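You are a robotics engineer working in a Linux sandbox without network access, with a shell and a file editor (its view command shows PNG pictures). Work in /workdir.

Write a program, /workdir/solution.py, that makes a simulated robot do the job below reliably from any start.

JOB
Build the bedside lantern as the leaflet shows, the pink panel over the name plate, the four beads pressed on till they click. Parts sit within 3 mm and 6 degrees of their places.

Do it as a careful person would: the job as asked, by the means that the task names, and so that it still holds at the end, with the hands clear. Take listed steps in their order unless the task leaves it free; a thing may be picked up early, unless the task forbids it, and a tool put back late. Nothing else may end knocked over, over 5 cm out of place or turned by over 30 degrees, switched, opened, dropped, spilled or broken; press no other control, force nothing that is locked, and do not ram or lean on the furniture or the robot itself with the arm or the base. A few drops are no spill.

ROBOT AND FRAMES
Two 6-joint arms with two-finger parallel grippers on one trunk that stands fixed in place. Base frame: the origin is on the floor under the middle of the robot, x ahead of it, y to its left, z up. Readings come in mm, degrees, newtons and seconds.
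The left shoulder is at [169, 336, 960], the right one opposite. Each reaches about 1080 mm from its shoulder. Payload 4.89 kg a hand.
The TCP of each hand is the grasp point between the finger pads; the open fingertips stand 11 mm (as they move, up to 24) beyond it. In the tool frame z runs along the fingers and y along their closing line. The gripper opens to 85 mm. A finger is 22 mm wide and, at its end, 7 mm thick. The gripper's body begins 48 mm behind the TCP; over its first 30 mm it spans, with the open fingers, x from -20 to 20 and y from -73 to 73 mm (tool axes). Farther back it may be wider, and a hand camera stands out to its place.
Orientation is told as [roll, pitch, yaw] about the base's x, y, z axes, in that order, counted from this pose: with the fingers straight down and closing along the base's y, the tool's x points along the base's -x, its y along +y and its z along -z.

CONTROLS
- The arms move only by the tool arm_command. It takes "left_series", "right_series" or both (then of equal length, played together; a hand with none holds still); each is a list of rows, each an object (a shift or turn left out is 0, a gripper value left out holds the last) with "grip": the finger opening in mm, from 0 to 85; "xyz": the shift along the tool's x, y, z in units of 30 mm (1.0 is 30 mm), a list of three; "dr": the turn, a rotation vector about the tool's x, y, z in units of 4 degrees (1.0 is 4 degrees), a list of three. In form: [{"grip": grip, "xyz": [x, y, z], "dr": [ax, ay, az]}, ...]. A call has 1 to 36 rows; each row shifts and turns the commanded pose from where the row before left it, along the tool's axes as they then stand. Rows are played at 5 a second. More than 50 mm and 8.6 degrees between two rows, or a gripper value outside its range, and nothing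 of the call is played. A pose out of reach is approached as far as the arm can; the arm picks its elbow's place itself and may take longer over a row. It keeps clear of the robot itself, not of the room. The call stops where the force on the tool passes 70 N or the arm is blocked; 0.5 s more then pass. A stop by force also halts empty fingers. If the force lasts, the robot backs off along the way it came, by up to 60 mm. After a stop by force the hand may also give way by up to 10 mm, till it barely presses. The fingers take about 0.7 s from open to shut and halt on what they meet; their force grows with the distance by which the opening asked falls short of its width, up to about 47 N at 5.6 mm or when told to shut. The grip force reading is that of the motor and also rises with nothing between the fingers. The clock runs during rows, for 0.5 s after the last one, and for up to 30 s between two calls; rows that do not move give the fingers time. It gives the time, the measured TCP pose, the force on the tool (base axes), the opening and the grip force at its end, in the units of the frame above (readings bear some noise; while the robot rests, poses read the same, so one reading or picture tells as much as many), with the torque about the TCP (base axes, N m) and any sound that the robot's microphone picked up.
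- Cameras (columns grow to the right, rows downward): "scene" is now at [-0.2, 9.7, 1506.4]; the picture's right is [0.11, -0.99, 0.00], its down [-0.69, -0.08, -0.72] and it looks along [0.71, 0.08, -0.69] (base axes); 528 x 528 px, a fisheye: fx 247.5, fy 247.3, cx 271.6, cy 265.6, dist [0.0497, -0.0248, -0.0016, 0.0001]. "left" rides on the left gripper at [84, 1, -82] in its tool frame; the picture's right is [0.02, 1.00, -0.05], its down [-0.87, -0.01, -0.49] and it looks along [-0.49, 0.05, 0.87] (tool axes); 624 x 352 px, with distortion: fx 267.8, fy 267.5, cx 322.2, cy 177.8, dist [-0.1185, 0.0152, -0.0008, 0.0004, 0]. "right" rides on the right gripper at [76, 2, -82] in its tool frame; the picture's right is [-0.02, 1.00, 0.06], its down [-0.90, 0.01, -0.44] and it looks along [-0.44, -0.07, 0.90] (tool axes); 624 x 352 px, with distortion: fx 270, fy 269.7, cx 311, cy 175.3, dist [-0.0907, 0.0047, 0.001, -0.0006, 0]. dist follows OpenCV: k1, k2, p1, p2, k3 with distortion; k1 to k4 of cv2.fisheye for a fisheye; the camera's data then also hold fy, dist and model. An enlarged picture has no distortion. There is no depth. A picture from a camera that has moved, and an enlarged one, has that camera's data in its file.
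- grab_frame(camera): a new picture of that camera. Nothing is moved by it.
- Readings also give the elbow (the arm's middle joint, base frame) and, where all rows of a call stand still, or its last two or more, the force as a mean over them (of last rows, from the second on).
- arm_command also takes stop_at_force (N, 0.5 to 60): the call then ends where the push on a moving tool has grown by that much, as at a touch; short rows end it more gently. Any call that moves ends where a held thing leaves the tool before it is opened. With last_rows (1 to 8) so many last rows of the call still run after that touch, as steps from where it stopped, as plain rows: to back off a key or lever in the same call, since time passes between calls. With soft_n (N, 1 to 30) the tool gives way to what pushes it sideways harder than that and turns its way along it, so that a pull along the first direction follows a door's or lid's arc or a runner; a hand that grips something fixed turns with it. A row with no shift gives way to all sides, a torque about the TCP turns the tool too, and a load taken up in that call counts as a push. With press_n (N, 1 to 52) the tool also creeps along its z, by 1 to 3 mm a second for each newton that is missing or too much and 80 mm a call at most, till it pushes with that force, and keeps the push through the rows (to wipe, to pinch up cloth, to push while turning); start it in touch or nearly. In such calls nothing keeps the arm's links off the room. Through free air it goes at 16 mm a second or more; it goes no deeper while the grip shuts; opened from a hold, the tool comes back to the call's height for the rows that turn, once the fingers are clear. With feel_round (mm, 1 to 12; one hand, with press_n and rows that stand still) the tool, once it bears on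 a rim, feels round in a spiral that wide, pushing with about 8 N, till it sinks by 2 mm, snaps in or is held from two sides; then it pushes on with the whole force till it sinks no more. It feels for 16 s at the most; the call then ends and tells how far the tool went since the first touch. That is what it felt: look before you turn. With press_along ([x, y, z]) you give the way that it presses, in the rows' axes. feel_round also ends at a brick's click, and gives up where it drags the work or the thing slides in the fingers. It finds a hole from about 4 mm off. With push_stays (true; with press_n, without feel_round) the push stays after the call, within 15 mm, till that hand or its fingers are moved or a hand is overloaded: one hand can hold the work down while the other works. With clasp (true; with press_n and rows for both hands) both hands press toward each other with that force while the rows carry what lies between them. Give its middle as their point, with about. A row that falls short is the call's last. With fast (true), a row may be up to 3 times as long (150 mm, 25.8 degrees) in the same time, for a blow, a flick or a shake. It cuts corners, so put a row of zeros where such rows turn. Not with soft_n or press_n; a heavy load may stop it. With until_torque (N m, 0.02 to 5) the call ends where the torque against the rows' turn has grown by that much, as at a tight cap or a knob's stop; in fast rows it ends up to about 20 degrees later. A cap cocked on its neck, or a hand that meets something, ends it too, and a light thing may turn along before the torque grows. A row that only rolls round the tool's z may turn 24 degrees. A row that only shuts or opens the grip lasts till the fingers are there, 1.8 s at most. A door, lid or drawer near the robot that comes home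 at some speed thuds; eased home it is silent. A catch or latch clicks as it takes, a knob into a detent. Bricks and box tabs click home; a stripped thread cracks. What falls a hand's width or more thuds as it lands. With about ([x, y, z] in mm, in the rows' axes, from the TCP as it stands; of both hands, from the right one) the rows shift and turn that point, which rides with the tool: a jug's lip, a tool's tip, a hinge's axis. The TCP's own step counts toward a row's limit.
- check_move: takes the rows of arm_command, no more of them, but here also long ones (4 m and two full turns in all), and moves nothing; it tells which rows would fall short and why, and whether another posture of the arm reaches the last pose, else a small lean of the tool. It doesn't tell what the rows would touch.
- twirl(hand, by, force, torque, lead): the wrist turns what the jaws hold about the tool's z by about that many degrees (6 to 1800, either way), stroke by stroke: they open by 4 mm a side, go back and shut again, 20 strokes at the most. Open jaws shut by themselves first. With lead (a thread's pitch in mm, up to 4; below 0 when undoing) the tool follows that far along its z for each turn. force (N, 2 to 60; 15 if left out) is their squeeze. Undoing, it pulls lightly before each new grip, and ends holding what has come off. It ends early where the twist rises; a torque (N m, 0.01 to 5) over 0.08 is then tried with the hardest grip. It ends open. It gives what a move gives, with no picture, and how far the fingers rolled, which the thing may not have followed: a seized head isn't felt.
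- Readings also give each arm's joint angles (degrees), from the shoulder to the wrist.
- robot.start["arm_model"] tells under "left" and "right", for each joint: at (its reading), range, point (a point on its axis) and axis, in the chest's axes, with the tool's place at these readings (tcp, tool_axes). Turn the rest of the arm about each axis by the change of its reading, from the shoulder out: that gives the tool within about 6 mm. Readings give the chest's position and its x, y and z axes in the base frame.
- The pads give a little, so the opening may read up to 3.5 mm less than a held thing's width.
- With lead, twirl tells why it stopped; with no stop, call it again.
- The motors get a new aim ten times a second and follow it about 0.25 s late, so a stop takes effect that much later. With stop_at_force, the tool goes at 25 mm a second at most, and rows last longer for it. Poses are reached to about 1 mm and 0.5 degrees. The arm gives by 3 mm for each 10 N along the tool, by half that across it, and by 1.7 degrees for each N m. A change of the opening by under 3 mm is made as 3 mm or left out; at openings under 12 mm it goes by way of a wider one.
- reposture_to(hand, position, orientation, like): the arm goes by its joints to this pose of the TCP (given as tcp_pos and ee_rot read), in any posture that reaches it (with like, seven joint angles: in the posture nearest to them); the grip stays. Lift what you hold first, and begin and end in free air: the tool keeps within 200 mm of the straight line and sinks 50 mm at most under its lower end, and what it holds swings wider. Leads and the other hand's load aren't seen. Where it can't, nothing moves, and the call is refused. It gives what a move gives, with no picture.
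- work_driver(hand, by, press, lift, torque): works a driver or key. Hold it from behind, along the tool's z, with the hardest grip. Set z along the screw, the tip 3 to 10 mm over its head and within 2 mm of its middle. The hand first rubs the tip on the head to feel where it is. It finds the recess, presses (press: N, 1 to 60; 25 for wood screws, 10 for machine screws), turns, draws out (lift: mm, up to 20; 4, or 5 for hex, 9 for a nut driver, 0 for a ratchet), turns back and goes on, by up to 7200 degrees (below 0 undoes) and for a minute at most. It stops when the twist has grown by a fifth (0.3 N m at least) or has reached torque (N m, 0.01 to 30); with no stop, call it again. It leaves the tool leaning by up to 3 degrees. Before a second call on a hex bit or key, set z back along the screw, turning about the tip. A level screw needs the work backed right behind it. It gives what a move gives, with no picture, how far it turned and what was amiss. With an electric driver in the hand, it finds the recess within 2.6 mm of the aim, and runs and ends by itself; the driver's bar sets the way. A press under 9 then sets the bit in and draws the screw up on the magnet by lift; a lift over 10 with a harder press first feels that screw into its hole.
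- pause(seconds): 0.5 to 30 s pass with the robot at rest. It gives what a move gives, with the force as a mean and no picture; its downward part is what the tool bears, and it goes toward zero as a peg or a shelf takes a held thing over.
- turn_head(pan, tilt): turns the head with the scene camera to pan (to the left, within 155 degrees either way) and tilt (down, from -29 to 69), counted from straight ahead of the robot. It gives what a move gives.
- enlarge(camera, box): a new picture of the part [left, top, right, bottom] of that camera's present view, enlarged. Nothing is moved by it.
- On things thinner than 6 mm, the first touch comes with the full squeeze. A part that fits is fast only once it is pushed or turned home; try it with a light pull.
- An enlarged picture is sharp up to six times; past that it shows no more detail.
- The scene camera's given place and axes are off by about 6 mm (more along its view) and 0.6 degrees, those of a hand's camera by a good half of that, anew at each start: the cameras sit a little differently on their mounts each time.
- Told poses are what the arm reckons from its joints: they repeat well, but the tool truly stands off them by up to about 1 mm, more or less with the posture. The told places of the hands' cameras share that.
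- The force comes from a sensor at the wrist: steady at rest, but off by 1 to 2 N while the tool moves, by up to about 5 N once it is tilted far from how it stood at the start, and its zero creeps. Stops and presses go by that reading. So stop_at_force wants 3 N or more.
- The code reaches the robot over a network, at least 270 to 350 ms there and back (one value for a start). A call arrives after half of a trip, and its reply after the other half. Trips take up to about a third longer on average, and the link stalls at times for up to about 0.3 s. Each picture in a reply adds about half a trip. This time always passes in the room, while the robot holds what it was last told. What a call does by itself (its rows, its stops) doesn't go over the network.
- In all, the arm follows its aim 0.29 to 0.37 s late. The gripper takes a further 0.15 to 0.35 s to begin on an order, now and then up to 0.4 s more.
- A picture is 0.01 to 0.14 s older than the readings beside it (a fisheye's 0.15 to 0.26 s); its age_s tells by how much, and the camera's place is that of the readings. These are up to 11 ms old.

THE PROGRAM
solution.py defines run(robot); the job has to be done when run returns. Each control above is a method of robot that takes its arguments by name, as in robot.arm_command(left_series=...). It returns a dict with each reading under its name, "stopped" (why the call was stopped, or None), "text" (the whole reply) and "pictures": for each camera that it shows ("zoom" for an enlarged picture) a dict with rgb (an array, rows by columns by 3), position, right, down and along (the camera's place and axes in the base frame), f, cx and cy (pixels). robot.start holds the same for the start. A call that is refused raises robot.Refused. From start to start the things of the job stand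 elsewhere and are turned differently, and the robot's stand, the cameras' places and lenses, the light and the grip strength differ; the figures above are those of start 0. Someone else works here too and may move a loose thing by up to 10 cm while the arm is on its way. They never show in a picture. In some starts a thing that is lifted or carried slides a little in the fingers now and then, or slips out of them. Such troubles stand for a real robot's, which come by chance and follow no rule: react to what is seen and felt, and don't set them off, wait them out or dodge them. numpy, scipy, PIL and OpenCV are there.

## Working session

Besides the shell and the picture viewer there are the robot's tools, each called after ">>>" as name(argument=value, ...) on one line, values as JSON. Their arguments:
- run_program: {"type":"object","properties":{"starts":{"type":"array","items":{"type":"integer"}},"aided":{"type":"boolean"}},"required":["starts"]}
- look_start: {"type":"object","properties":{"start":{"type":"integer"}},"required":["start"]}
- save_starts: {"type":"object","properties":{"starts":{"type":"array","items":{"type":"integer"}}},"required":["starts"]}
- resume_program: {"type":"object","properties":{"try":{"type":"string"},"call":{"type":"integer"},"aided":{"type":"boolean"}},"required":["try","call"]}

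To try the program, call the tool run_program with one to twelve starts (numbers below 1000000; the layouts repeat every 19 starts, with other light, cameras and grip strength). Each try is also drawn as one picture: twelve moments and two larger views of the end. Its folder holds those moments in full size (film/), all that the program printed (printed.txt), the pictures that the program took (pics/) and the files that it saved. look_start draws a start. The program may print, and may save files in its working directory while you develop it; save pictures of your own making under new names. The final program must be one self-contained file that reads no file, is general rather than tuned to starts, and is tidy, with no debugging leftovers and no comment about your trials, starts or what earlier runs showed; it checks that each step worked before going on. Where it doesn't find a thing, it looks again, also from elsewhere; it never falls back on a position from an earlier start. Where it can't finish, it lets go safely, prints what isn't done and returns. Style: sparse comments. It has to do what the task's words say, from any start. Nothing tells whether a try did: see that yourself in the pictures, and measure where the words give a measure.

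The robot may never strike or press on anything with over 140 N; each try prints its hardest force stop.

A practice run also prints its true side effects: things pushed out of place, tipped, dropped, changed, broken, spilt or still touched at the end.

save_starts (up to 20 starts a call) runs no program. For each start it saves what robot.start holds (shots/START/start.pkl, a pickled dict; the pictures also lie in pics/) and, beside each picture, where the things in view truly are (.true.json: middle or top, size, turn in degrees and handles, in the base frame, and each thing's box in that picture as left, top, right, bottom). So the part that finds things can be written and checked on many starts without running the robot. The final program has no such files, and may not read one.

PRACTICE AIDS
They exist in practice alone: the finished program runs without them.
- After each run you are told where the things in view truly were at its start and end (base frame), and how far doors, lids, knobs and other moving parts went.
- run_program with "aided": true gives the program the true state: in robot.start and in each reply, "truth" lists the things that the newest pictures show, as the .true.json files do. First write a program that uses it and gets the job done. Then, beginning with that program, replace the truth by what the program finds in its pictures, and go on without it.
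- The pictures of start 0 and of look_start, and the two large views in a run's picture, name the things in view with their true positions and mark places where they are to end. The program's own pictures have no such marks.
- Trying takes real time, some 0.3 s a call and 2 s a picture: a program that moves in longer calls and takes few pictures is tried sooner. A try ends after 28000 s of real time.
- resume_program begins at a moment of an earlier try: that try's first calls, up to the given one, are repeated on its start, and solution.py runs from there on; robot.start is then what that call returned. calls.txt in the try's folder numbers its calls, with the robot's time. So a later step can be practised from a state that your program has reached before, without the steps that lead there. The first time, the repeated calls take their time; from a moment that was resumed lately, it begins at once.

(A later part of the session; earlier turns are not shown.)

View /workdir/m.jpg

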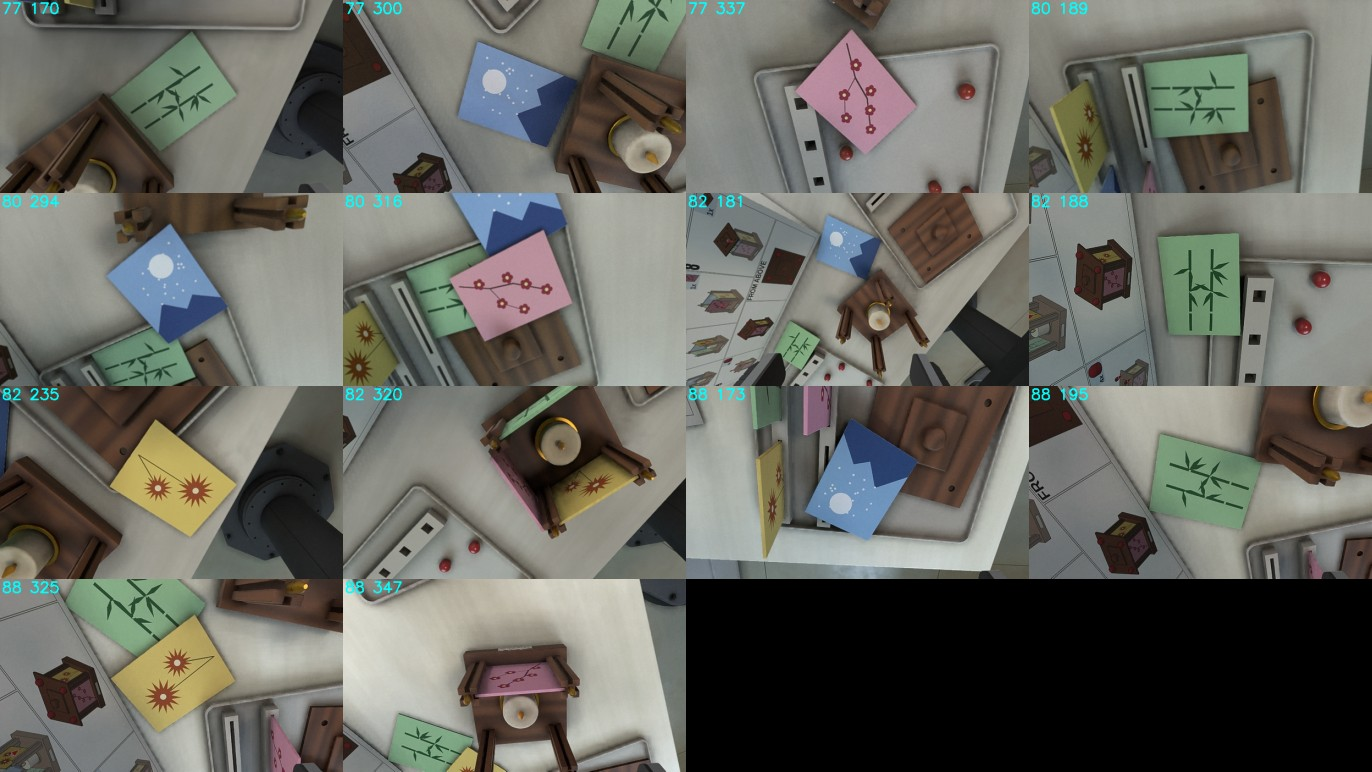

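```bash
cd /workdir && wc -l src/*.py dev/z_dev.py dev/y_drop.py && cat build.sh && cat src/f_build.py | sed -n 1,420p
```

```text
   246 src/a_geom.py
   229 src/b_vision.py
   212 src/c_find.py
   201 src/d_world.py
   179 src/e_robot.py
   830 src/f_build.py
    54 dev/z_dev.py
    23 dev/y_drop.py
  1974 total
#!/bin/bash
cd /workdir
if [ "$1" = final ]; then cat src/[a-y]_*.py | grep -v '^\s*trace(' > solution.py; else cat src/[a-y]_*.py dev/z_dev.py > solution.py; fi
if [ "$1" = drop ]; then (echo "DROP=$2; SKIP=$3"; cat dev/y_drop.py) >> solution.py; fi
python3 -m py_compile solution.py && wc -l solution.py


# The job

Plan = collections.namedtuple("Plan", "cost arm thing spin grasp")
Tipping = collections.namedtuple("Tipping", "cost key arm path in_hand stop")
TIPPING_GAP = 36.0


def spins_of(kind):
    return [pose(yaw=spin) for spin in np.arange(0, 360, max(KINDS[kind].symmetry, 15))]


def backed(hand, thing, extra=0.0):
    """The hand drawn up between its own jaws till its fingertips are clear of a thing."""
    way = np.array([0, 0, 1.0]) - hand[:3, 1] * hand[2, 1] + 0.05 * hand[:3, 2]
    way /= norm(way)
    overlap = (thing.points @ way).max() - (corners(hand_model(0)[:2], hand) @ way).min()
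    return pose(*(way * (overlap + 10 + extra))) @ hand


def tipping_path(panel, quarter, way, spin):
    """Poses of the open hand that tip a lying panel up about its far edge, and how it then holds it.

    A raised edge is scooped up on one pad, or wedged onto it against a stop. One that lies flat is
    rubbed up by a finger's back against a stop, and let fall onto the other finger.
    """
    edge, pivot = panel.pose @ panel.rim(quarter), panel.pose @ panel.rim(quarter + 2) @ pose(pitch=180)
    pivot = pivot @ pose(yaw=180 * (pivot[2, 1] < 0))
    slope, pad, back = heading(pivot[2, 1:3]), -TIPPING_GAP / 2, TIPPING_GAP / 2 + 7.4
    # the panel's slope, the hand's lean, the push along the panel, where across and how far up the fingers meet it
    stages = {
        "scoop": [(slope, 45, -10, pad, 9), (slope, 45, 0, pad, 9), (40, 45, 2, pad, 12)],
        "wedge": [(slope, 12, -6, pad, 5), (slope, 12, 0, pad, 5), (slope, 12, 3, pad, 5),
                  (slope + 5, 14, 3, pad, 5), (max(slope + 8, 15), 45, 3, pad, 5)],
        "rub": [(slope, 2, -6, back, 0), (slope, 2, 0, back, 0), (slope, 2, 3.5, back, 0), (5, 2, 3.5, back, 0),
                (30, 35, 3.5, back, 0), (70, 45, 3, back, 0), (70, 45, -5, back, 0)],
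    }[way] + [(45, 45, 0, pad, 26), (45, 45, 0, 0, 28)]
    steps = np.vstack([stages[:2], *(np.linspace(a, b, 8)[1:] for a, b in zip(stages[1:], stages[2:]))])
    path = [pivot @ pose(roll=slope - rise) @ pose(z=gap(edge, pivot) - push, roll=rise + lean - 90)
            @ pose(0, -across, tip_length(TIPPING_GAP) - depth, yaw=spin) for rise, lean, push, across, depth in steps]
    return pivot @ pose(roll=slope), path, inv(path[-1]) @ pivot @ pose(roll=slope - 45) @ inv(pivot) @ panel.pose


class Builder:
    def __init__(self, robot):
        self.robot, self.head = robot, Head(robot)
        self.arms = [Arm(robot, "left"), Arm(robot, "right")]
        self.world = self.active = self.in_hand = self.panels = None
        self.measured, self.steps, self.origins, self.tipped = [], [], {}, collections.Counter()

    # Moving about

    def other(self, arm):
        return self.arms[arm is self.arms[0]]

    def room(self, arm, hand, opening, cloud):
        """How much room the hand and its load have at a pose."""
        held = arm.least_opening and self.world.held
        bodies = [(hand_model(opening), hand)] + ([(held.model, hand @ self.in_hand)] if held else [])
        return min(clearance(bodies, cloud), *(lowest(*body) - self.world.level for body in bodies))

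    def travel(self, arm, goal, opening=None):
        """Goes up, across and down, as low as leaves good room; the other arm makes way first."""
        if goal is not arm.home:
            self.park(self.other(arm))
            self.active = arm
        cloud, widest, routes = self.world.cloud(), round(max(arm.opening, opening or 0)), []
        low = min(arm.pose[2, 3], goal[2, 3])
        for height in np.arange(low, max(low + 1, self.world.level + 480), 20):
            start, end = (arm.nearest(raised(T, height - T[2, 3])) if height > T[2, 3] + 1 else T
                          for T in (arm.pose, goal))
            room = min(self.room(arm, T, widest, cloud) for T in [start, *arm.line(start, end, 25)])
            routes.append((room - height / 100, start, end))
            if room > min(25, 3 + 0.25 * gap(start, end) + 0.4 * norm(turn_vector(inv(start) @ end))):
                routes = routes[-1:]
                break
        _, start, end = max(routes, key=lambda route: route[0])
        if opening is not None and gap(start, arm.pose) > 1 and abs(opening - arm.opening) > 3:
            arm.move(start)
        arm.move(*[T for T in (start, end) if gap(T, arm.pose) > 2 and T is not goal], goal, grip=opening)
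        if gap(arm.pose, goal) > 2.5:
            arm.move(goal)

    def park(self, *arms):
        for arm in arms or self.arms:
            if gap(arm.pose, arm.home) > 20 and not arm.stays:
                self.travel(arm, arm.home)

    @contextlib.contextmanager
    def staying(self, arm):
        """Leaves an arm where it is, as an obstacle, while the other one works."""
        hand, arm.stays = Thing("hand", 1.0, arm.pose), True
        self.world.fixtures.append(hand)
        try:
            yield
        finally:
            self.world.fixtures.remove(hand)
            arm.stays = False

    # Getting ready

    def find_base(self):
        wide = self.head.look(box((420, 1250), (-560, 560), (TABLE_GUESS,)))
        self.head.camera.balance(wide)
        level = self.world.level if self.world else TABLE_GUESS
        found = [entry for size in (0.88, 0.96, 1.04, 1.12)
                 for entry in guesses(wide, "base", size, standing("base"), level, 3)]
        for _, base in sorted(found, key=lambda entry: -entry[0])[:6]:
            view = self.head.look(base.around(90))
            self.head.camera.balance(view)

            def place(x):
                return base.pose @ pose(*x[:2], yaw=x[2]) @ scaling(1 + x[3])

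            x, (outline,) = fit([(view, base.model, place, ())], (8, 8, 5, 0.08), 8)
            trace("base", base.pose[:3, 3], base.size, x, outline.support(place(x)), outline.support(place(x), 1))
            if outline.support(place(x)) > 0.55 and outline.support(place(x), 1) > 0.4:
                return Thing("base", base.size * (1 + x[3]), base.pose @ pose(*x[:2], yaw=x[2])), view
        raise Setback("the base can't be found")

    def adjust(self, views, mount, spread, reach):
        """Fits how the views' camera sits and the base's pose and size, within the given spreads."""
        camera, base = views[0].camera, self.world.base
        before = camera.correction
        for pieces, distance in ((1, reach), (None, 3)):
            def placer(view, start=base.pose):
                return lambda x: (view.pose @ inv(pose(*x[:6])) @ view.inverse
                                  @ start @ pose(*x[6:9], yaw=x[9]) @ scaling(1 + x[10]))

            for view in views:
                view.refresh()
            items = [(view, base.model[:pieces], placer(view), ()) for view in views]
            x, outlines = fit(items, (*mount, *spread), distance)
            supports = [outline.support(item[2](x)) for outline, item in zip(outlines, items) if outline.visible > 0.3]
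            camera.correction = camera.correction @ pose(*x[:6])
            base = Thing("base", base.size * (1 + x[10]), base.pose @ pose(*x[6:9], yaw=x[9]))
        trace("adjust", camera.name, camera.correction[:3, 3], turn_vector(camera.correction), base.pose[:3, 3], "%.4f" % base.size, np.array(supports))
        if min(supports, default=0) < 0.5:
            camera.correction = before
            raise Setback("the base isn't where it was seen")
        self.world.base, self.world.level = base, base.pose[2, 3]

    def touch_base(self, arm):
        """Sets the shut fingers down inside the ring; gives how much higher the base is than thought."""
        top = apply(self.world.base.pose, (0, 0, BASE_TOP * self.world.size))
        outward = arm.posture(pose(*top))[1]
        hands = [pose(*top, pitch=-lean, yaw=outward) @ pose(z=tip_length(0)) for lean in range(0, 36, 5)]
        hand = next((hand for hand in hands if arm.reaches(raised(hand, -15), raised(hand, 30))), None)
        if hand is None:
            raise Setback("the base is out of reach")
        self.travel(arm, raised(hand, 18), 0)
        if not arm.sink(hand[2, 3] - 15, 4, 3):
            raise Setback("the base wasn't felt")
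        return lowest(hand_model(0), arm.pose) - top[2]

    def measure_base(self, arm):
        """Looks at the base from all round and touches it, which also shows how the hand's camera sits."""
        world = self.world
        sides = sorted((pose(yaw=yaw) for yaw in (0, 90, 180, 270)),
                       key=lambda side: arm.posture(world.base.pose @ side)[2])
        views = []
        for side, back, height in zip(sides, (70, 35, 70, 35), (290, 215, 290, 215)):
            self.travel(arm, arm.nearest(world.base.pose @ side @ pose(-back, 0, height)), 0)
            views.append(arm.look(world.base.around(15 if self.measured else 45)))
        arm.camera.balance(views[0])
        doubt = (5, 5, 3, 2, 0.002) if self.measured else (20, 20, 20, 3, 0.05)
        self.adjust(views, (3, 3, 0, 0.3, 0.3, 0.4), doubt, 35)
        rise = self.touch_base(arm)
        trace("rise", rise)
        arm.move(raised(arm.pose, 40))
        if abs(rise) > 12:
            raise Setback("the base wasn't felt where it was seen")
        world.base.pose = raised(world.base.pose, rise)
        arm.camera.correction = inv(views[0].told) @ raised(views[0].told @ arm.camera.correction, rise)
        for side in reversed(sides):
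            hand = world.base.pose @ side @ pose(z=95)
            if gap(arm.nearest(hand), hand) < 5:
                arm.move(arm.nearest(hand))
                views.append(arm.look(world.base.around(3)))
        self.adjust(views, (3, 3, 1, 0.4, 0.4, 0.4), (2, 2, 0, 1, 0.02), 3)
        self.plate_side(views)
        return len(views) > len(sides)

    def plate_side(self, views):
        """Turns the base's frame so that the name plate faces its -y."""
        base, scores = self.world.base, {}
        patch = box(np.linspace(-15, 15, 9), (-BASE_HALF - 0.6,), (12, 14, 16)) * base.size
        for yaw, view in itertools.product((0, 90, 180, 270), views):
            T = base.pose @ pose(yaw=yaw)
            sight = apply(inv(T), view.eye) - patch.mean(0)
            if -sight[1] > 0.12 * norm(sight) and view.shows(view.project(apply(T, patch))).all():
                left, middle, right = (sample(view.rgb, view.project(apply(T, patch + (x * base.size, 0, 0)))).mean()
                                       for x in (-45, 0, 45))
                scores.setdefault(yaw, []).append(np.log(middle / max(left, right)))
        ranked = sorted((np.mean(scores.get(yaw, 0.25)), yaw) for yaw in (0, 90, 180, 270))
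        trace("plate", ranked)
        if ranked[-1][0] - ranked[-2][0] < 0.15:
            raise Setback("the name plate can't be made out")
        base.pose = base.pose @ pose(yaw=ranked[-1][1])

    def survey(self):
        """With the head's camera: the leaflet, the parts and their trays."""
        world = self.world
        area = box((520, 1300), (-620, 620), (world.level, world.level + 100))
        for _ in range(2):
            view = self.head.look(area)
            score, T, page = find_leaflet(view, world.level)
            leaflet = Thing("leaflet", 1.0, T)
            area = leaflet.around(25)
        self.panels = read_leaflet(view, page) or self.panels
        if score < 0.5 or not self.panels:
            raise Setback("the leaflet can't be read")
        world.fixtures, world.loose = [leaflet], []
        for side in (1, -1):
            area = box((-190, 170), (110 * side, 480 * side), (0, 130))
            world.discover(self.head.look(area + world.base.pose[:3, 3]))
        world.add_trays()

    def better_place(self):
        """The shift that brings the base within easy reach of both arms, staying between the trays."""
        world = self.world
        middle = world.base.pose[:3, 3]

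        def strain(shift):
            return sum(max(0, norm((middle + shift - arm.root)[:2]) - 805) for arm in self.arms)

        if strain(0) < 12:
            return np.zeros(3)
        cloud = world.cloud(world.base)
        best = (strain(0), np.zeros(3))
        for shift in box(np.arange(-220, 1, 10), np.arange(-120, 121, 10), (0,)):
            cost = strain(shift) + 0.2 * norm(shift)
            if cost < best[0] and (middle + shift)[0] > cloud[:, 0].min() + 50 and world.inset(middle + shift) > 0:
                room = min(clearance([(world.base.model[:1], pose(*(shift * share)) @ world.base.pose)], cloud)
                           for share in (0.25, 0.5, 0.75, 1))
                best = min(best, (cost + 4 * max(0, 15 - room), shift), key=lambda entry: entry[0])
        return best[1]

    def bring_near(self):
        """Slides the bare base to a better place by its ring, if need be; tells whether it did."""
        shift = self.better_place()
        if not shift.any():
            return False
        trace("shift", shift)
        arm = min(self.arms, key=lambda arm: norm(self.world.base.pose[:3, 3] - arm.root))
        self.touch_base(arm)
        arm.move(raised(arm.pose, 1))
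        slack = 11 * shift / norm(shift)
        start = arm.pose
        arm.feel(shift + slack, 15)
        self.world.base.pose = pose(*((arm.pose - start)[:2, 3] - slack[:2])) @ self.world.base.pose
        arm.move(pose(*(-slack / 2)) @ arm.pose, raised(pose(*(-slack / 2)) @ arm.pose, 40))
        return True

    def get_ready(self):
        """Finds everything, brings the base within reach and measures it with both hands."""
        base, seen = self.find_base()
        if self.measured:
            base = Thing("base", self.world.size, base.pose)
        self.world = world = World(base)
        self.survey()
        for arm in sorted(self.arms, key=lambda arm: norm(base.pose[:3, 3] - arm.root)):
            if arm not in self.measured and self.measure_base(arm):
                self.measured.append(arm)
            if seen:
                self.park()
                self.adjust([seen], (5, 5, 8, 0.6, 0.6, 0.3), (0, 0, 0, 0, 0), 35)
                self.survey()
                seen = None
                if self.bring_near() and arm not in self.measured and self.measure_base(arm):
                    self.measured.append(arm)
        size = world.size
        sockets = [pose(x * PITCH * size, y * PITCH * size) for x, y in CORNERS]
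        front, roof = pose(0, -PITCH * size, BASE_TOP * size), (BASE_TOP - TENON + POST_TOP) * size
        self.steps = [("candle", pose(z=BASE_TOP * size)),
                      *(("post", raised(corner, (BASE_TOP - TENON) * size)) for corner in sockets),
                      *((colour, pose(yaw=90 * side) @ front) for colour, side in self.panels),
                      ("roof", pose(z=roof)),
                      *(("bead", raised(corner, roof + ROOF_PLATE * size)) for corner in sockets)]

    # Searching

    def overlook(self, spot, half):
        """Views of a part of the table by the nearer hand, from three sides in turn."""
        arm = min(self.measured, key=lambda arm: norm(spot[:2] - arm.root[:2]) - 60 * (arm is self.active))
        cloud, outward = self.world.cloud(), arm.posture(pose(*spot))[1]
        area = spot + lathe((half, -min(half, spot[2] - self.world.level)), (0.8 * half, 0.8 * half))
        for turn, slant in ((0, 35), (90, 16), (-90, 35)):
            eye = pose(*spot, pitch=-slant, yaw=outward + turn) @ pose(z=min(230 + half, 400), pitch=16)
            hand = arm.nearest(eye @ pose(*-arm.mount[:3, 3]))
            while self.room(arm, hand, 85, cloud) < 20:
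                hand = arm.nearest(raised(hand, 20))
            self.travel(arm, hand, 85)
            yield arm.look(area)

    def inspect(self, thing):
        """Looks closely at a part that may lie anyhow."""
        world = self.world
        world.loose.remove(thing)
        views = list(self.overlook(thing.middle, 0.7 * KINDS[thing.kind].height * world.size + 15))
        found = world.discover_fallen(views, thing.kind)
        if found:
            found.doubtful = False

    def search(self, kind):
        """Looks for a part where it was lost, then on its tray, then all over the table."""
        world = self.world
        mates = ("roof", *PANELS) if kind in ("roof", *PANELS) else ("candle", "post", "bead")
        tray = "panel tray" if "roof" in mates else "post tray"
        spots = [(world.dropped[kind], 180)] if kind in world.dropped else []
        spots += [(thing.pose[:3, 3], 150) for thing in world.fixtures if thing.kind == tray]
        spots += [(spot + (world.base.pose[0, 3], 0, 0), 200) for spot in box((-100, 120), (0, 330, -330), (0,))]
        for spot, half in spots:
            views = []
            for view in self.overlook(np.array([*spot[:2], world.level]), half):
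                views.append(view)
                world.track(view, 10)
                world.discover(view)
                if not any(part.kind in mates for part in world.fitted) and kind not in world.dropped:
                    world.add_trays()
                if self.at_hand(kind):
                    break
            else:
                world.discover_fallen(views, kind)
            if self.confirm(kind):
                return
        raise Stuck("it can't be found")

    def confirm(self, kind):
        for thing in self.world.known(kind):
            if thing.doubtful:
                self.inspect(thing)
        return self.at_hand(kind)

    def at_hand(self, kind):
        """The parts of a kind that may be taken next; one that was dropped has to come first."""
        known = self.world.known(kind)
        if kind in self.world.dropped and self.world.missing([kind]):
            return []
        return [thing for thing in known if thing.fallen] or known

    # Fetching

    def opening_for(self, kind):
        return KINDS[kind].width * self.world.size + (10 if kind == "bead" else 16)

    def hover(self, kind, hand):
        """Where the hand waits before it sets a part in, so that its camera sees the part and the place."""
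        aside = {"candle": (25, 0, 35), "post": (25, 0, 55), "roof": (45, 0, 35), "bead": (8, 0, 26)}
        x, y, z = np.multiply(aside.get(kind, (0, 13, 142)), self.world.size)
        outward = -np.sign(apply(inv(hand), self.world.base.pose[:3, 3])[1])
        return pose(*apply(pose(yaw=yaw_of(hand)), (x, y * outward, z))) @ hand

    def grasps(self, thing):
        """Ways to hold a part, the plainest first: (handicap, the hand's pose in the part's frame)."""
        spec, size = KINDS[thing.kind], thing.size
        if thing.fallen and thing.kind in PANELS:
            for lean, shift, quarter in itertools.product((0, 22, -22), (0, 18, -18), range(4)):
                yield (abs(lean) + abs(shift) + abs(wrap(quarter, 4)) * 10,
                       thing.rim(quarter) @ pose(shift, 0, -14, pitch=lean) @ pose(z=tip_length(3) - 10))
            return
        for lean in (0, 12, 24, 34, 42, 48, 56, 66, 90) if thing.fallen else (0, 12, 24):
            sine, cosine, depth = np.sin(np.radians(lean)), np.cos(np.radians(lean)), min(10, spec.height / 4)
            if tilt_of(thing.pose) > 45 and lean:
                depth = np.clip((spec.width * size / 2 - 1.5 - 11 * cosine) / sine, -1, depth)
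            for (shift, higher), pitch in itertools.product(((0, 0), (4, 0), (-4, 0), (0, 5)), {-lean, lean}):
                height = spec.tips * size + higher + depth * cosine + 11 * sine
                yield (lean + 3 * abs(shift) + 6 * higher,
                       pose(shift, 0, height, pitch=pitch) @ pose(z=tip_length(spec.width * size) - depth))

    def effort(self, arm, hand, higher, opening, cloud):
        """How awkward a pose of the hand is, reached from a higher one; infinite if it can't be taken."""
        fingers, floor = hand_model(opening), self.world.floor(hand[:3, 3])
        if tilt_of(hand) > 64 or not arm.reaches(hand, higher) or lowest(fingers, hand) < floor - 1:
            return np.inf
        room = min(clearance([(fingers, hand)], cloud[norm(cloud[:, :2] - hand[:2, 3], axis=1) < 300]),
                   lowest(fingers[4:], hand) - floor)
        stretch, _, roll = arm.posture(higher)
        return (40 * np.clip(1 - room / 12, 0, 2) ** 2 + 200 * (room < 0.5) + abs(roll) / 40
                + max(0, stretch - 770) / 4 + tilt_of(hand) ** 2 / 100) if room > -3 else np.inf

    def best_turn(self, arm, kind, target, grasp, cloud):
        """The least effort of setting a part down at a pose, and its turn about its own axis for that."""
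        efforts = [self.effort(arm, hand, self.hover(kind, hand), self.opening_for(kind), cloud)
                   + 12 * (kind == "post" and apply(inv(hand), self.world.base.pose[:3, 3])[0] > 0)
                   for hand in target @ spins_of(kind) @ grasp]
        return min(efforts), spins_of(kind)[np.argmin(efforts)]

    def plan(self, kind, target=None):
        """The best hand, part and grip to take a part of that kind and bring it to a pose, or None."""
        spins, plans = spins_of(kind), []
        for thing in self.at_hand(kind):
            cloud, own = self.world.cloud(thing), []
            for (handicap, grasp), arm in itertools.product(self.grasps(thing), self.measured):
                if arm is self.measured[0] and own and min(plan.cost for plan in own) < 50 + handicap:
                    break
                taking = [self.effort(arm, hand, backed(hand, thing), self.opening_for(kind), cloud)
                          for hand in thing.pose @ spins @ grasp]
                cost = handicap + min(taking) + norm(thing.middle - arm.root) / 15 - 35
                if cost < np.inf and target is not None:
                    cost += self.best_turn(arm, kind, target, grasp, cloud)[0]
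                own.append(Plan(cost, arm, thing, spins[np.argmin(taking)], grasp))
            plans += [plan for plan in own if plan.cost < np.inf]
        return min(plans, key=lambda plan: plan.cost, default=None)

    def take(self, plan):
        """Looks at the part twice on the way down and grips it."""
        world, (_, arm, thing, spin, grasp) = self.world, plan
        hand, flat = thing.pose @ spin @ grasp, thing.kind in PANELS
        trace("fetch", thing.kind, arm.name, "cost %.0f" % plan.cost, thing.pose[:3, 3], "yaw %.0f lean %.0f/%.0f" % (yaw_of(hand), tilt_of(hand), turn_vector(grasp)[1]))
        aside = (100 if flat else 22) * np.sign(hand[:3, 1] @ (arm.root + (0, 0, 2000) - hand[:3, 3]))
        self.travel(arm, arm.nearest(backed(hand, thing, 70) @ pose(y=aside)), self.opening_for(thing.kind))
        views = [arm.look(thing.around(50))]
        world.track(views[0], 8)
        world.discover(views[0])
        if not thing.sure or thing not in world.loose:
            raise Setback("it isn't where it was seen")
        self.travel(arm, backed(thing.pose @ spin @ grasp, thing))
        views.append(arm.look(thing.around(12)))
```

```bash
cd /workdir && cat src/f_build.py | sed -n 420,830p
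```

```text
        views.append(arm.look(thing.around(12)))
        thing.refit(views, world.things, 4, 1.5)
        _, support = thing.refit(views if flat else views[1:], world.things, 1, 0, 0.5)
        trace("  seen", thing.pose[:3, 3], turn_vector(pose(yaw=-yaw_of(thing.pose)) @ thing.pose), "%.2f" % support, check=thing)
        if support < 0.45:
            thing.sure = False
            raise Setback("it isn't where it was seen")
        if flat and not thing.fallen:
            world.artwork.setdefault(thing.kind, thing.artwork(views[0]))
        hand = thing.pose @ spin @ grasp
        arm.settle(backed(hand, thing))
        if arm.feel((hand - arm.pose)[:3, 3], 5):
            if gap(arm.pose, hand) > 3.5:
                arm.move(backed(hand, thing))
                thing.doubtful = thing.fallen
                raise Setback("the fingers met something")
            arm.move(raised(arm.pose, 1.5))
        in_hand = inv(grasp)
        in_hand[[0, 2], 3] = (inv(arm.pose) @ thing.pose)[[0, 2], 3]
        self.grip(arm, thing, in_hand)

    def grip(self, arm, thing, in_hand):
        opening, width = arm.opening, KINDS[thing.kind].width * thing.size
        arm.grip(0)
        if not max(width - 4, 1.2) < arm.opening < width + 2:
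            trace("  opening", arm.opening)
            arm.grip(opening)
            arm.move(backed(arm.pose, thing))
            thing.sure = False
            raise Setback("the grip missed")
        self.world.loose.remove(thing)
        self.world.held, self.in_hand, thing.pose = thing, in_hand, arm.pose @ in_hand
        arm.least_opening = min(arm.opening, width) / 2

    def fetch(self, plan):
        self.take(plan)
        lift = plan.thing.pose[:3, 2] if tilt_of(plan.thing.pose) < 15 else np.array([0, 0, 1])
        plan.arm.move(pose(*(30 * lift)) @ plan.arm.pose, step=15)

    def sight_held(self, arm, views):
        """Fits how the part sits between the fingers, down which it may have slid."""
        thing, pad, fits = self.world.held, arm.pose @ pose(z=-10), []
        spread = (0.5, 0.4, 2.5, 0.2, 1.5 + thing.fallen, 1.5 if thing.kind == "roof" else 0.2)
        if thing.kind in PANELS:
            spread = (0.4 + thing.fallen, 0.4, 2.5, 0.2, 0.4, 0.2)
        for slide in (0, *range(-6, int(KINDS[thing.kind].height - KINDS[thing.kind].tips), 4)):
            def place(x):
                return pad @ pose(*x) @ inv(pad) @ raised(arm.pose @ self.in_hand, -slide)

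            x, outlines = fit([(view, thing.model, place, ()) for view in views], spread, 5)
            visible, support = judge(outlines, place(x))
            fits.append((support * min(1, visible / 0.4) + 0.1 * (slide == 0), place(x)))
        support, thing.pose = max(fits, key=lambda entry: entry[0])
        trace("  held", (inv(arm.pose) @ thing.pose - self.in_hand)[:3, 3], turn_vector(inv(arm.pose) @ thing.pose @ inv(self.in_hand)), "%.2f/%.2f" % (fits[0][0], support), check=thing)
        self.in_hand = inv(arm.pose) @ thing.pose

    def release(self, arm):
        thing, self.world.held = self.world.held, None
        thing.pose = arm.pose @ self.in_hand
        arm.grip(self.opening_for(thing.kind))
        arm.move(backed(arm.pose, thing), arm.nearest(backed(arm.pose, thing, 30)))

    def set_down(self, arm, target):
        """Puts the held part down gently at a pose off the lantern."""
        thing, hand = self.world.held, target @ inv(self.in_hand)
        trace("SET DOWN", thing.kind, target[:3, 3], target[:3, 2])
        self.travel(arm, raised(hand, 32))
        arm.settle(raised(hand, 32), self.in_hand[:3, 3])
        if arm.sink(hand[2, 3] - 8, 5, 3) and gap(arm.pose, hand) > 9:
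            arm.feel_round()
        self.world.loose.append(thing)
        thing.doubtful = thing.fallen
        self.release(arm)

    def aside(self, thing, rest):
        """A pose for a part on a free spot of the table."""
        world, model = self.world, Thing(thing.kind, thing.size, rest)
        spots = box(np.arange(420, 900, 20), np.arange(-400, 401, 20), (world.level,))
        room = np.minimum(KDTree(world.cloud(thing)[:, :2]).query(spots[:, :2])[0], world.inset(spots))
        spot = spots[np.argmax(np.minimum(room, 90) - spots[:, 0] / 10)]
        return pose(*(spot - model.middle)[:2], world.floor(spot) - lowest(*model.body)) @ rest

    def lay_out(self, thing):
        """Moves a part that can't be fitted as it lies to a free spot: upright, or with its top toward the robot."""
        kind = thing.kind
        for rest in [pose()] * (kind in ("candle", "bead", "roof")) + [pose(pitch=-90)] * (kind in ("candle", "bead", "post")):
            target = self.aside(thing, rest)
            plan = self.plan(kind, target)
            if plan:
                self.fetch(plan)
                _, turn = self.best_turn(plan.arm, kind, target, plan.grasp, self.world.cloud())
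                return self.set_down(plan.arm, target @ turn)
        raise Stuck("it can't be taken as it lies")

    # Picking up a fallen panel

    def plan_tipping(self, panel):
        """The best way to tip a panel up, with the pose of the other hand as its stop if need be, or None."""
        world, cloud, options = self.world, self.world.cloud(panel), []
        for quarter, way, spin, arm in itertools.product(range(4), ("scoop", "wedge", "rub"), (0, 180), self.arms):
            pivot, path, in_hand = tipping_path(panel, quarter, way, spin)
            far, near = (point[2] - world.floor(point) for point in (pivot[:3, 3], (panel.pose @ panel.rim(quarter))[:3, 3]))
            if max(far, near) > 4.5 if way == "rub" else not -4 < near - far < 55:
                continue
            key = (way, round(heading(pivot[:3, 2]) / 45))
            cost = (max(self.effort(arm, T, raised(T, 60), TIPPING_GAP, cloud) for T in [raised(path[0], 2), *path[15::7]])
                    + 2 * far + 100 * abs(pivot[2, 0]) + 10 * abs(wrap(quarter, 4)) + 60 * self.tipped[key])
            stop = None
            if way != "scoop" and cost < np.inf:
                effort, stop = self.plan_stop(self.other(arm), pivot, path, cloud)
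                cost += effort + 3 * max(0, -world.inset(pivot[:3, 3]))
            options.append(Tipping(cost, key, arm, path, in_hand, stop))
        return min((option for option in options if option.cost < np.inf), key=lambda option: option.cost, default=None)

    def plan_stop(self, helper, pivot, path, cloud):
        """The least effort and the pose for shut fingers at the far edge, clear of the tipping hand."""
        hands = [pivot @ pose(z=-10, roll=-90 - lean) @ pose(pitch=pitch) @ pose(z=tip_length(0), yaw=spin)
                 for lean in (8, 20, 32, 44) for pitch in (0, 20, -20, 40, -40) for spin in (0, 180)]
        hands = [raised(hand, pivot[2, 3] + 1 - lowest(hand_model(0), hand)) for hand in hands]
        links = KDTree(np.vstack([self.other(helper).links(T) for T in path[1::7]]))
        for effort, hand in sorted(((self.effort(helper, T, raised(T, 60), 0, cloud), T) for T in hands), key=lambda entry: entry[0]):
            if effort < np.inf and links.query(helper.links(hand))[0].min() > 150:
                if clearance([(hand_model(TIPPING_GAP), T) for T in path[1::7]], Thing("hand", 1.0, hand).cloud) > 15:
                    return effort, hand
        return np.inf, None

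    def tip_up(self, panel, tipping):
        """Tips a lying panel up between the fingers and grips it."""
        _, key, arm, path, in_hand, stop = tipping
        helper = self.other(arm)
        trace("TIP UP", key, arm.name, "cost %.0f" % tipping.cost, stop is not None and round(tilt_of(stop)))
        self.tipped[key] += 1
        panel.doubtful = True
        with contextlib.ExitStack() as stack:
            if stop is not None:
                self.travel(helper, raised(stop, 30), 0)
                helper.sink(stop[2, 3] - 20, 4, 3)
                stack.enter_context(self.staying(helper))
            self.travel(arm, raised(path[0], 30), TIPPING_GAP)
            arm.sink(path[0][2, 3] - 5 * (key[0] == "rub"), 4, 2)
            inward = (path[1] - path[0])[:3, 3]
            met = arm.feel(inward * (1 if stop is None else 5), 6, 2)
            shift = pose(*(arm.pose - path[1])[:3, 3])
            trace("  met", met, shift[:3, 3], arm.force)
            if met == (stop is None) or not arm.follow([shift @ T for T in path[2:]], stop_at_force=25):
                arm.move(pose(*-inward) @ arm.pose, pose(*-inward) @ arm.pose @ pose(z=40), step=15)
                raise Setback("it can't be tipped up")
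            self.grip(arm, panel, in_hand)
        if stop is not None:
            helper.move(raised(pose(*(3 * inward)) @ helper.pose, 10))
        arm.move(arm.nearest(raised(arm.pose @ pose(z=15), 30)), step=15)

    def turn_over(self, arm):
        """Passes a panel from hand to hand, an edge further each time, till it's held by its top; gives that arm."""
        world, panel = self.world, self.world.held
        meeting = np.array([world.base.pose[0, 3] - 60, 0, world.level + 310])
        for _ in range(5):
            taker, angle = self.other(arm), heading(self.in_hand[2, [2, 0]])
            toward = angle - np.copysign(90, angle)
            quarter = round(toward / 90)
            grasp = panel.rim(quarter) @ pose(z=-18, pitch=wrap(toward, 90)) @ pose(z=tip_length(3) - 10)
            hand = min((pose(roll=-45 * arm.side) @ pose(yaw=yaw) for yaw in (90, -90)),
                       key=lambda T: tilt_of(T @ self.in_hand @ grasp))
            panel.pose = hand @ self.in_hand
            grasp = grasp @ pose(yaw=180 * ((panel.pose @ grasp)[2, 0] < 0))
            self.travel(arm, pose(*(meeting - panel.middle)) @ hand)
            with self.staying(arm):
                if not self.sight_face(arm, grasp):
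                    continue
                if abs(angle) < 45:
                    return arm
                world.loose.append(panel)
                try:
                    panel.sure = True
                    self.take(Plan(0, taker, panel, np.eye(4), grasp))
                except Setback:
                    trace("HANDOVER FAILED")
                    world.loose = [thing for thing in world.loose if thing.kind != panel.kind]
                    continue
            arm.grip(self.opening_for(panel.kind))
            arm.move(arm.pose @ pose(z=70))
            arm = taker
        raise Stuck("it can't be turned the right way up")

    def sight_face(self, arm, grasp):
        """Fits how a panel sits in one hand with the other hand's camera; tells whether it could."""
        panel, start = self.world.held, arm.pose @ self.in_hand
        panel.pose, looker = start, self.other(arm)
        hand = min((start @ grasp @ pose(roll=roll) @ pose(z=110) for roll in (35, -35)), key=lambda T: T[0, 3])
        self.travel(looker, looker.nearest(hand), 85)

        def place(x):
            return arm.pose @ pose(*x[:3], pitch=x[3]) @ self.in_hand

        items = [(looker.look(panel.around(30)), panel.model, place, panel.blockers(self.world.things))]
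        x, outlines = fit(items, (12, 0.5, 12, 10), 25)
        _, support = judge(outlines, place(x))
        if support > 0.6:
            panel.pose = place(x)
            self.in_hand = inv(arm.pose) @ panel.pose
        trace("  face", x, "%.2f" % support, check=panel)
        return support > 0.6

    def pick_up(self, panel):
        plan = self.plan(panel.kind)
        tipping = None if plan and plan.cost < 200 else self.plan_tipping(panel)
        if tipping and not (plan and plan.cost < tipping.cost):
            self.tip_up(panel, tipping)
        elif plan:
            self.fetch(plan)
        else:
            raise Stuck("it can't be taken as it lies")
        return self.turn_over(self.active)

    # Fitting

    def find_lantern(self, arm):
        """Finds the lantern again after it has been moved."""
        world = self.world
        trace("LANTERN LOST")
        for turn in (0, 60, -60, 120):
            over = pose(*world.base.pose[:3, 3], yaw=yaw_of(arm.pose) + turn) @ pose(40, 0, 340)
            self.travel(arm, arm.nearest(over))
            if world.find_lantern(arm.look(world.base.around(110))):
                return
        raise Stuck("the lantern can't be found")

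    def insert(self, arm, slot):
        """One try at setting the held part into its slot; tells whether it went home."""
        world, thing, clicks = self.world, self.world.held, arm.clicks
        entry, leeway = KINDS[thing.kind].entry * world.size, KINDS[thing.kind].leeway
        self.travel(arm, self.hover(thing.kind, world.base.pose @ slot @ inv(self.in_hand)))
        thing.pose = arm.pose @ self.in_hand
        half = {"bead": 12, "post": 35}.get(thing.kind, 55) * world.size
        views = [arm.look(np.vstack([thing.around(4), apply(world.base.pose @ slot, slab(half, entry, entry))]))]
        if thing.kind == "post":
            views.append(arm.look(apply(thing.pose, slab(15, -10, 50))))
        self.sight_held(arm, views)
        if not world.sight_lantern(views[0]):
            self.find_lantern(arm)
            return False
        mouth = world.mouth(slot) @ inv(self.in_hand)
        home = mouth[2, 3]

        def short():
            return arm.pose[2, 3] - home

        over = max(short(), entry + 10)
        arm.move(raised(arm.pose, over - short()), raised(mouth, over), step=15)
        if not arm.sink(home + entry + 4, 5):
            arm.settle(raised(mouth, short()), self.in_hand[:3, 3])
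        trace("  aimed", (arm.pose @ self.in_hand - world.mouth(slot))[:3, 3], check=world.base)
        if arm.sink(home + entry - 7, 5, 2) and short() > 3.5:
            trace("FEEL ROUND", thing.kind, "%.1f" % short())
            arm.feel_round()
        if short() < max(entry - 5, 3.5):
            if short() < 20 or not arm.sink(home + 6, 8):
                arm.sink(home - leeway - 3, 8, 2)
        trace("  inserted", "short %.1f" % short(), arm.force)
        thing.pose = arm.pose @ self.in_hand
        if arm.clicks > clicks and thing.kind == "bead":
            return True
        if -leeway - 1 < short() < leeway:
            if world.fitted or world.sight_lantern(arm.look(np.vstack([thing.points, world.base.points]))):
                return True
        trace("RETRY", thing.kind, "%.1f" % short())
        arm.move(raised(arm.pose, max(entry + 8 - short(), 10)), step=15)
        return False

    def press(self, arm, bead):
        """Presses on a bead with the shut fingers, harder each time, till it clicks."""
        clicks, top = arm.clicks, apply(bead.pose, (0, 0, BEAD_TOP * bead.size))
        outward = arm.posture(pose(*top))[1]
        hands = [pose(*top, yaw=yaw_of(arm.pose)), *(pose(*top, pitch=-lean, yaw=outward) for lean in (8, 16, 24))]
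        hands = [hand @ pose(z=tip_length(0)) for hand in hands]
        hand = next((hand for hand in hands if arm.reaches(raised(hand, -25), raised(hand, 25))), hands[-1])
        self.travel(arm, raised(hand, 10), 0)
        arm.settle(raised(hand, 10))
        for force in (25, 42, 56, 60):
            arm.sink(hand[2, 3] - 32, force, 2)
            trace("  pressed", force, arm.clicks - clicks, "short %.1f" % (arm.pose - hand)[2, 3], arm.force)
            bead.fast = arm.clicks > clicks
            if bead.fast:
                break
        arm.move(raised(arm.pose, 40))

    def bring(self, kind, slot):
        """Fetches a part and sets it into its slot; gives the part, or None if it had to be laid out first."""
        world, first = self.world, self.at_hand(kind)[0]
        if kind in PANELS and first.fallen:
            arm = self.pick_up(first)
        else:
            plan = self.plan(kind, world.base.pose @ slot)
            if plan is None:
                return self.lay_out(first)
            self.fetch(plan)
            arm, self.origins[kind] = plan.arm, plan.thing.pose
        thing, grasp, clicks = world.held, inv(self.in_hand), arm.clicks
        _, turn = self.best_turn(arm, kind, world.base.pose @ slot, grasp, world.cloud())
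        if not any(self.insert(arm, slot @ turn) for _ in range(4)):
            effort, turn = self.best_turn(arm, kind, self.origins.get(kind, pose()), grasp, world.cloud())
            if effort < np.inf:
                self.set_down(arm, self.origins[kind] @ turn)
            raise Setback("it doesn't go into its place")
        thing.fast = arm.clicks > clicks
        self.release(arm)
        return thing

    def mount(self, kind, slot):
        world = self.world
        if not self.confirm(kind):
            self.search(kind)
        meant = Thing(kind, world.size, world.base.pose @ slot)
        thing = min(world.known(kind), key=lambda part: norm(part.middle - meant.middle))
        if norm(thing.middle - meant.middle) < 3 and tilt_of(thing.pose) < 4:
            world.loose.remove(thing)
        else:
            thing = self.bring(kind, slot)
            if thing is None:
                return
        arm, thing.slot, thing.pose, thing.fallen = self.active, slot, world.mouth(slot), False
        world.fitted.append(thing)
        if kind == "bead" and not thing.fast:
            self.press(arm, thing)
        if kind in PANELS:
            self.travel(arm, arm.nearest(pose(*2 * (thing.pose - world.base.pose)[:2, 3]) @ arm.pose))
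        world.sight_lantern(arm.look(thing.around(40)))
        trace("  placed", (inv(world.base.pose @ slot) @ thing.pose)[:3, 3], "tilt %.1f" % tilt_of(thing.pose), check=thing)

    def review(self):
        """Looks again at parts that weren't seen in their places; those that aren't there count as dropped."""
        world = self.world
        for part in [part for part in world.fitted if not part.seated]:
            trace("REVIEW", part.kind)
            if not any(world.sight_lantern(view) and part.seated for view in self.overlook(part.middle, 90)):
                trace("GONE", part.kind)
                world.fitted.remove(part)
                world.dropped[part.kind] = part.middle

    def open_steps(self):
        return [step for step in self.steps if not any(part.slot is step[1] for part in self.world.fitted)]

    def prepare(self):
        for arm in self.arms:
            arm.move(arm.home)
        for pan, tilt in ((0, 45), (0, 45), (12, 38), (-12, 38), (0, 52), (0, 45)):
            self.head.turn(pan, tilt)
            try:
                return self.get_ready()
            except Setback as setback:
                trace("SETBACK", setback)
                reason = str(setback)
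                self.park()
        raise Setback(reason)

    def assemble(self):
        world, tries, reason = self.world, collections.Counter(), "it doesn't stay in its place"
        while self.open_steps():
            kind, slot = self.open_steps()[0]
            tries[len(world.fitted)] += 1
            if tries[len(world.fitted)] > 8:
                raise Setback(f"{kind}: {reason}")
            try:
                if tries[len(world.fitted)] == 1 and kind in ("candle", self.panels[0][0]):
                    self.search(kind)
                self.mount(kind, slot)
                self.review()
            except Slipped as slip:
                trace("SLIPPED", kind, self.active.pose[:3, 3])
                world.dropped[kind], world.held, reason = self.active.pose[:3, 3], None, str(slip)
                self.active.move(self.active.nearest(raised(self.active.pose, 60)))
            except Setback as setback:
                trace("SETBACK", kind, setback)
                reason = str(setback)
                tries[len(world.fitted)] += 3 * isinstance(setback, Stuck)
                if world.held:
                    self.let_go()

    def build(self):
        self.prepare()
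        self.assemble()

    def let_go(self):
        """Lays what a hand still holds on a free spot, and takes the hands away."""
        for arm in self.arms:
            if arm.least_opening:
                thing = self.world.held
                thing.fallen = True
                with contextlib.suppress(Slipped):
                    self.set_down(arm, self.aside(thing, arm.pose @ self.in_hand))
                self.world.held, self.world.dropped[thing.kind] = None, arm.pose[:3, 3]
        self.park()

    def undone(self):
        if not self.steps:
            return ["the whole lantern"]
        unpressed = sum(part.kind == "bead" and not part.fast for part in self.world.fitted)
        return ([kind + " panel" * (kind in PANELS) + " not fitted" for kind, _ in self.open_steps()]
                + ["bead didn't click"] * unpressed)


def run(robot):
    builder = Builder(robot)
    for stage in (builder.build, builder.let_go):
        try:
            stage()
        except (Setback, robot.Refused, ValueError, IndexError) as trouble:
            trace("STOPPED", traceback.format_exc()[-900:])
            print("Stopped:", trouble)
    trace("END", builder.undone())
    print("Not done: " + ", ".join(builder.undone()) if builder.undone() else "The lantern is built.")
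```

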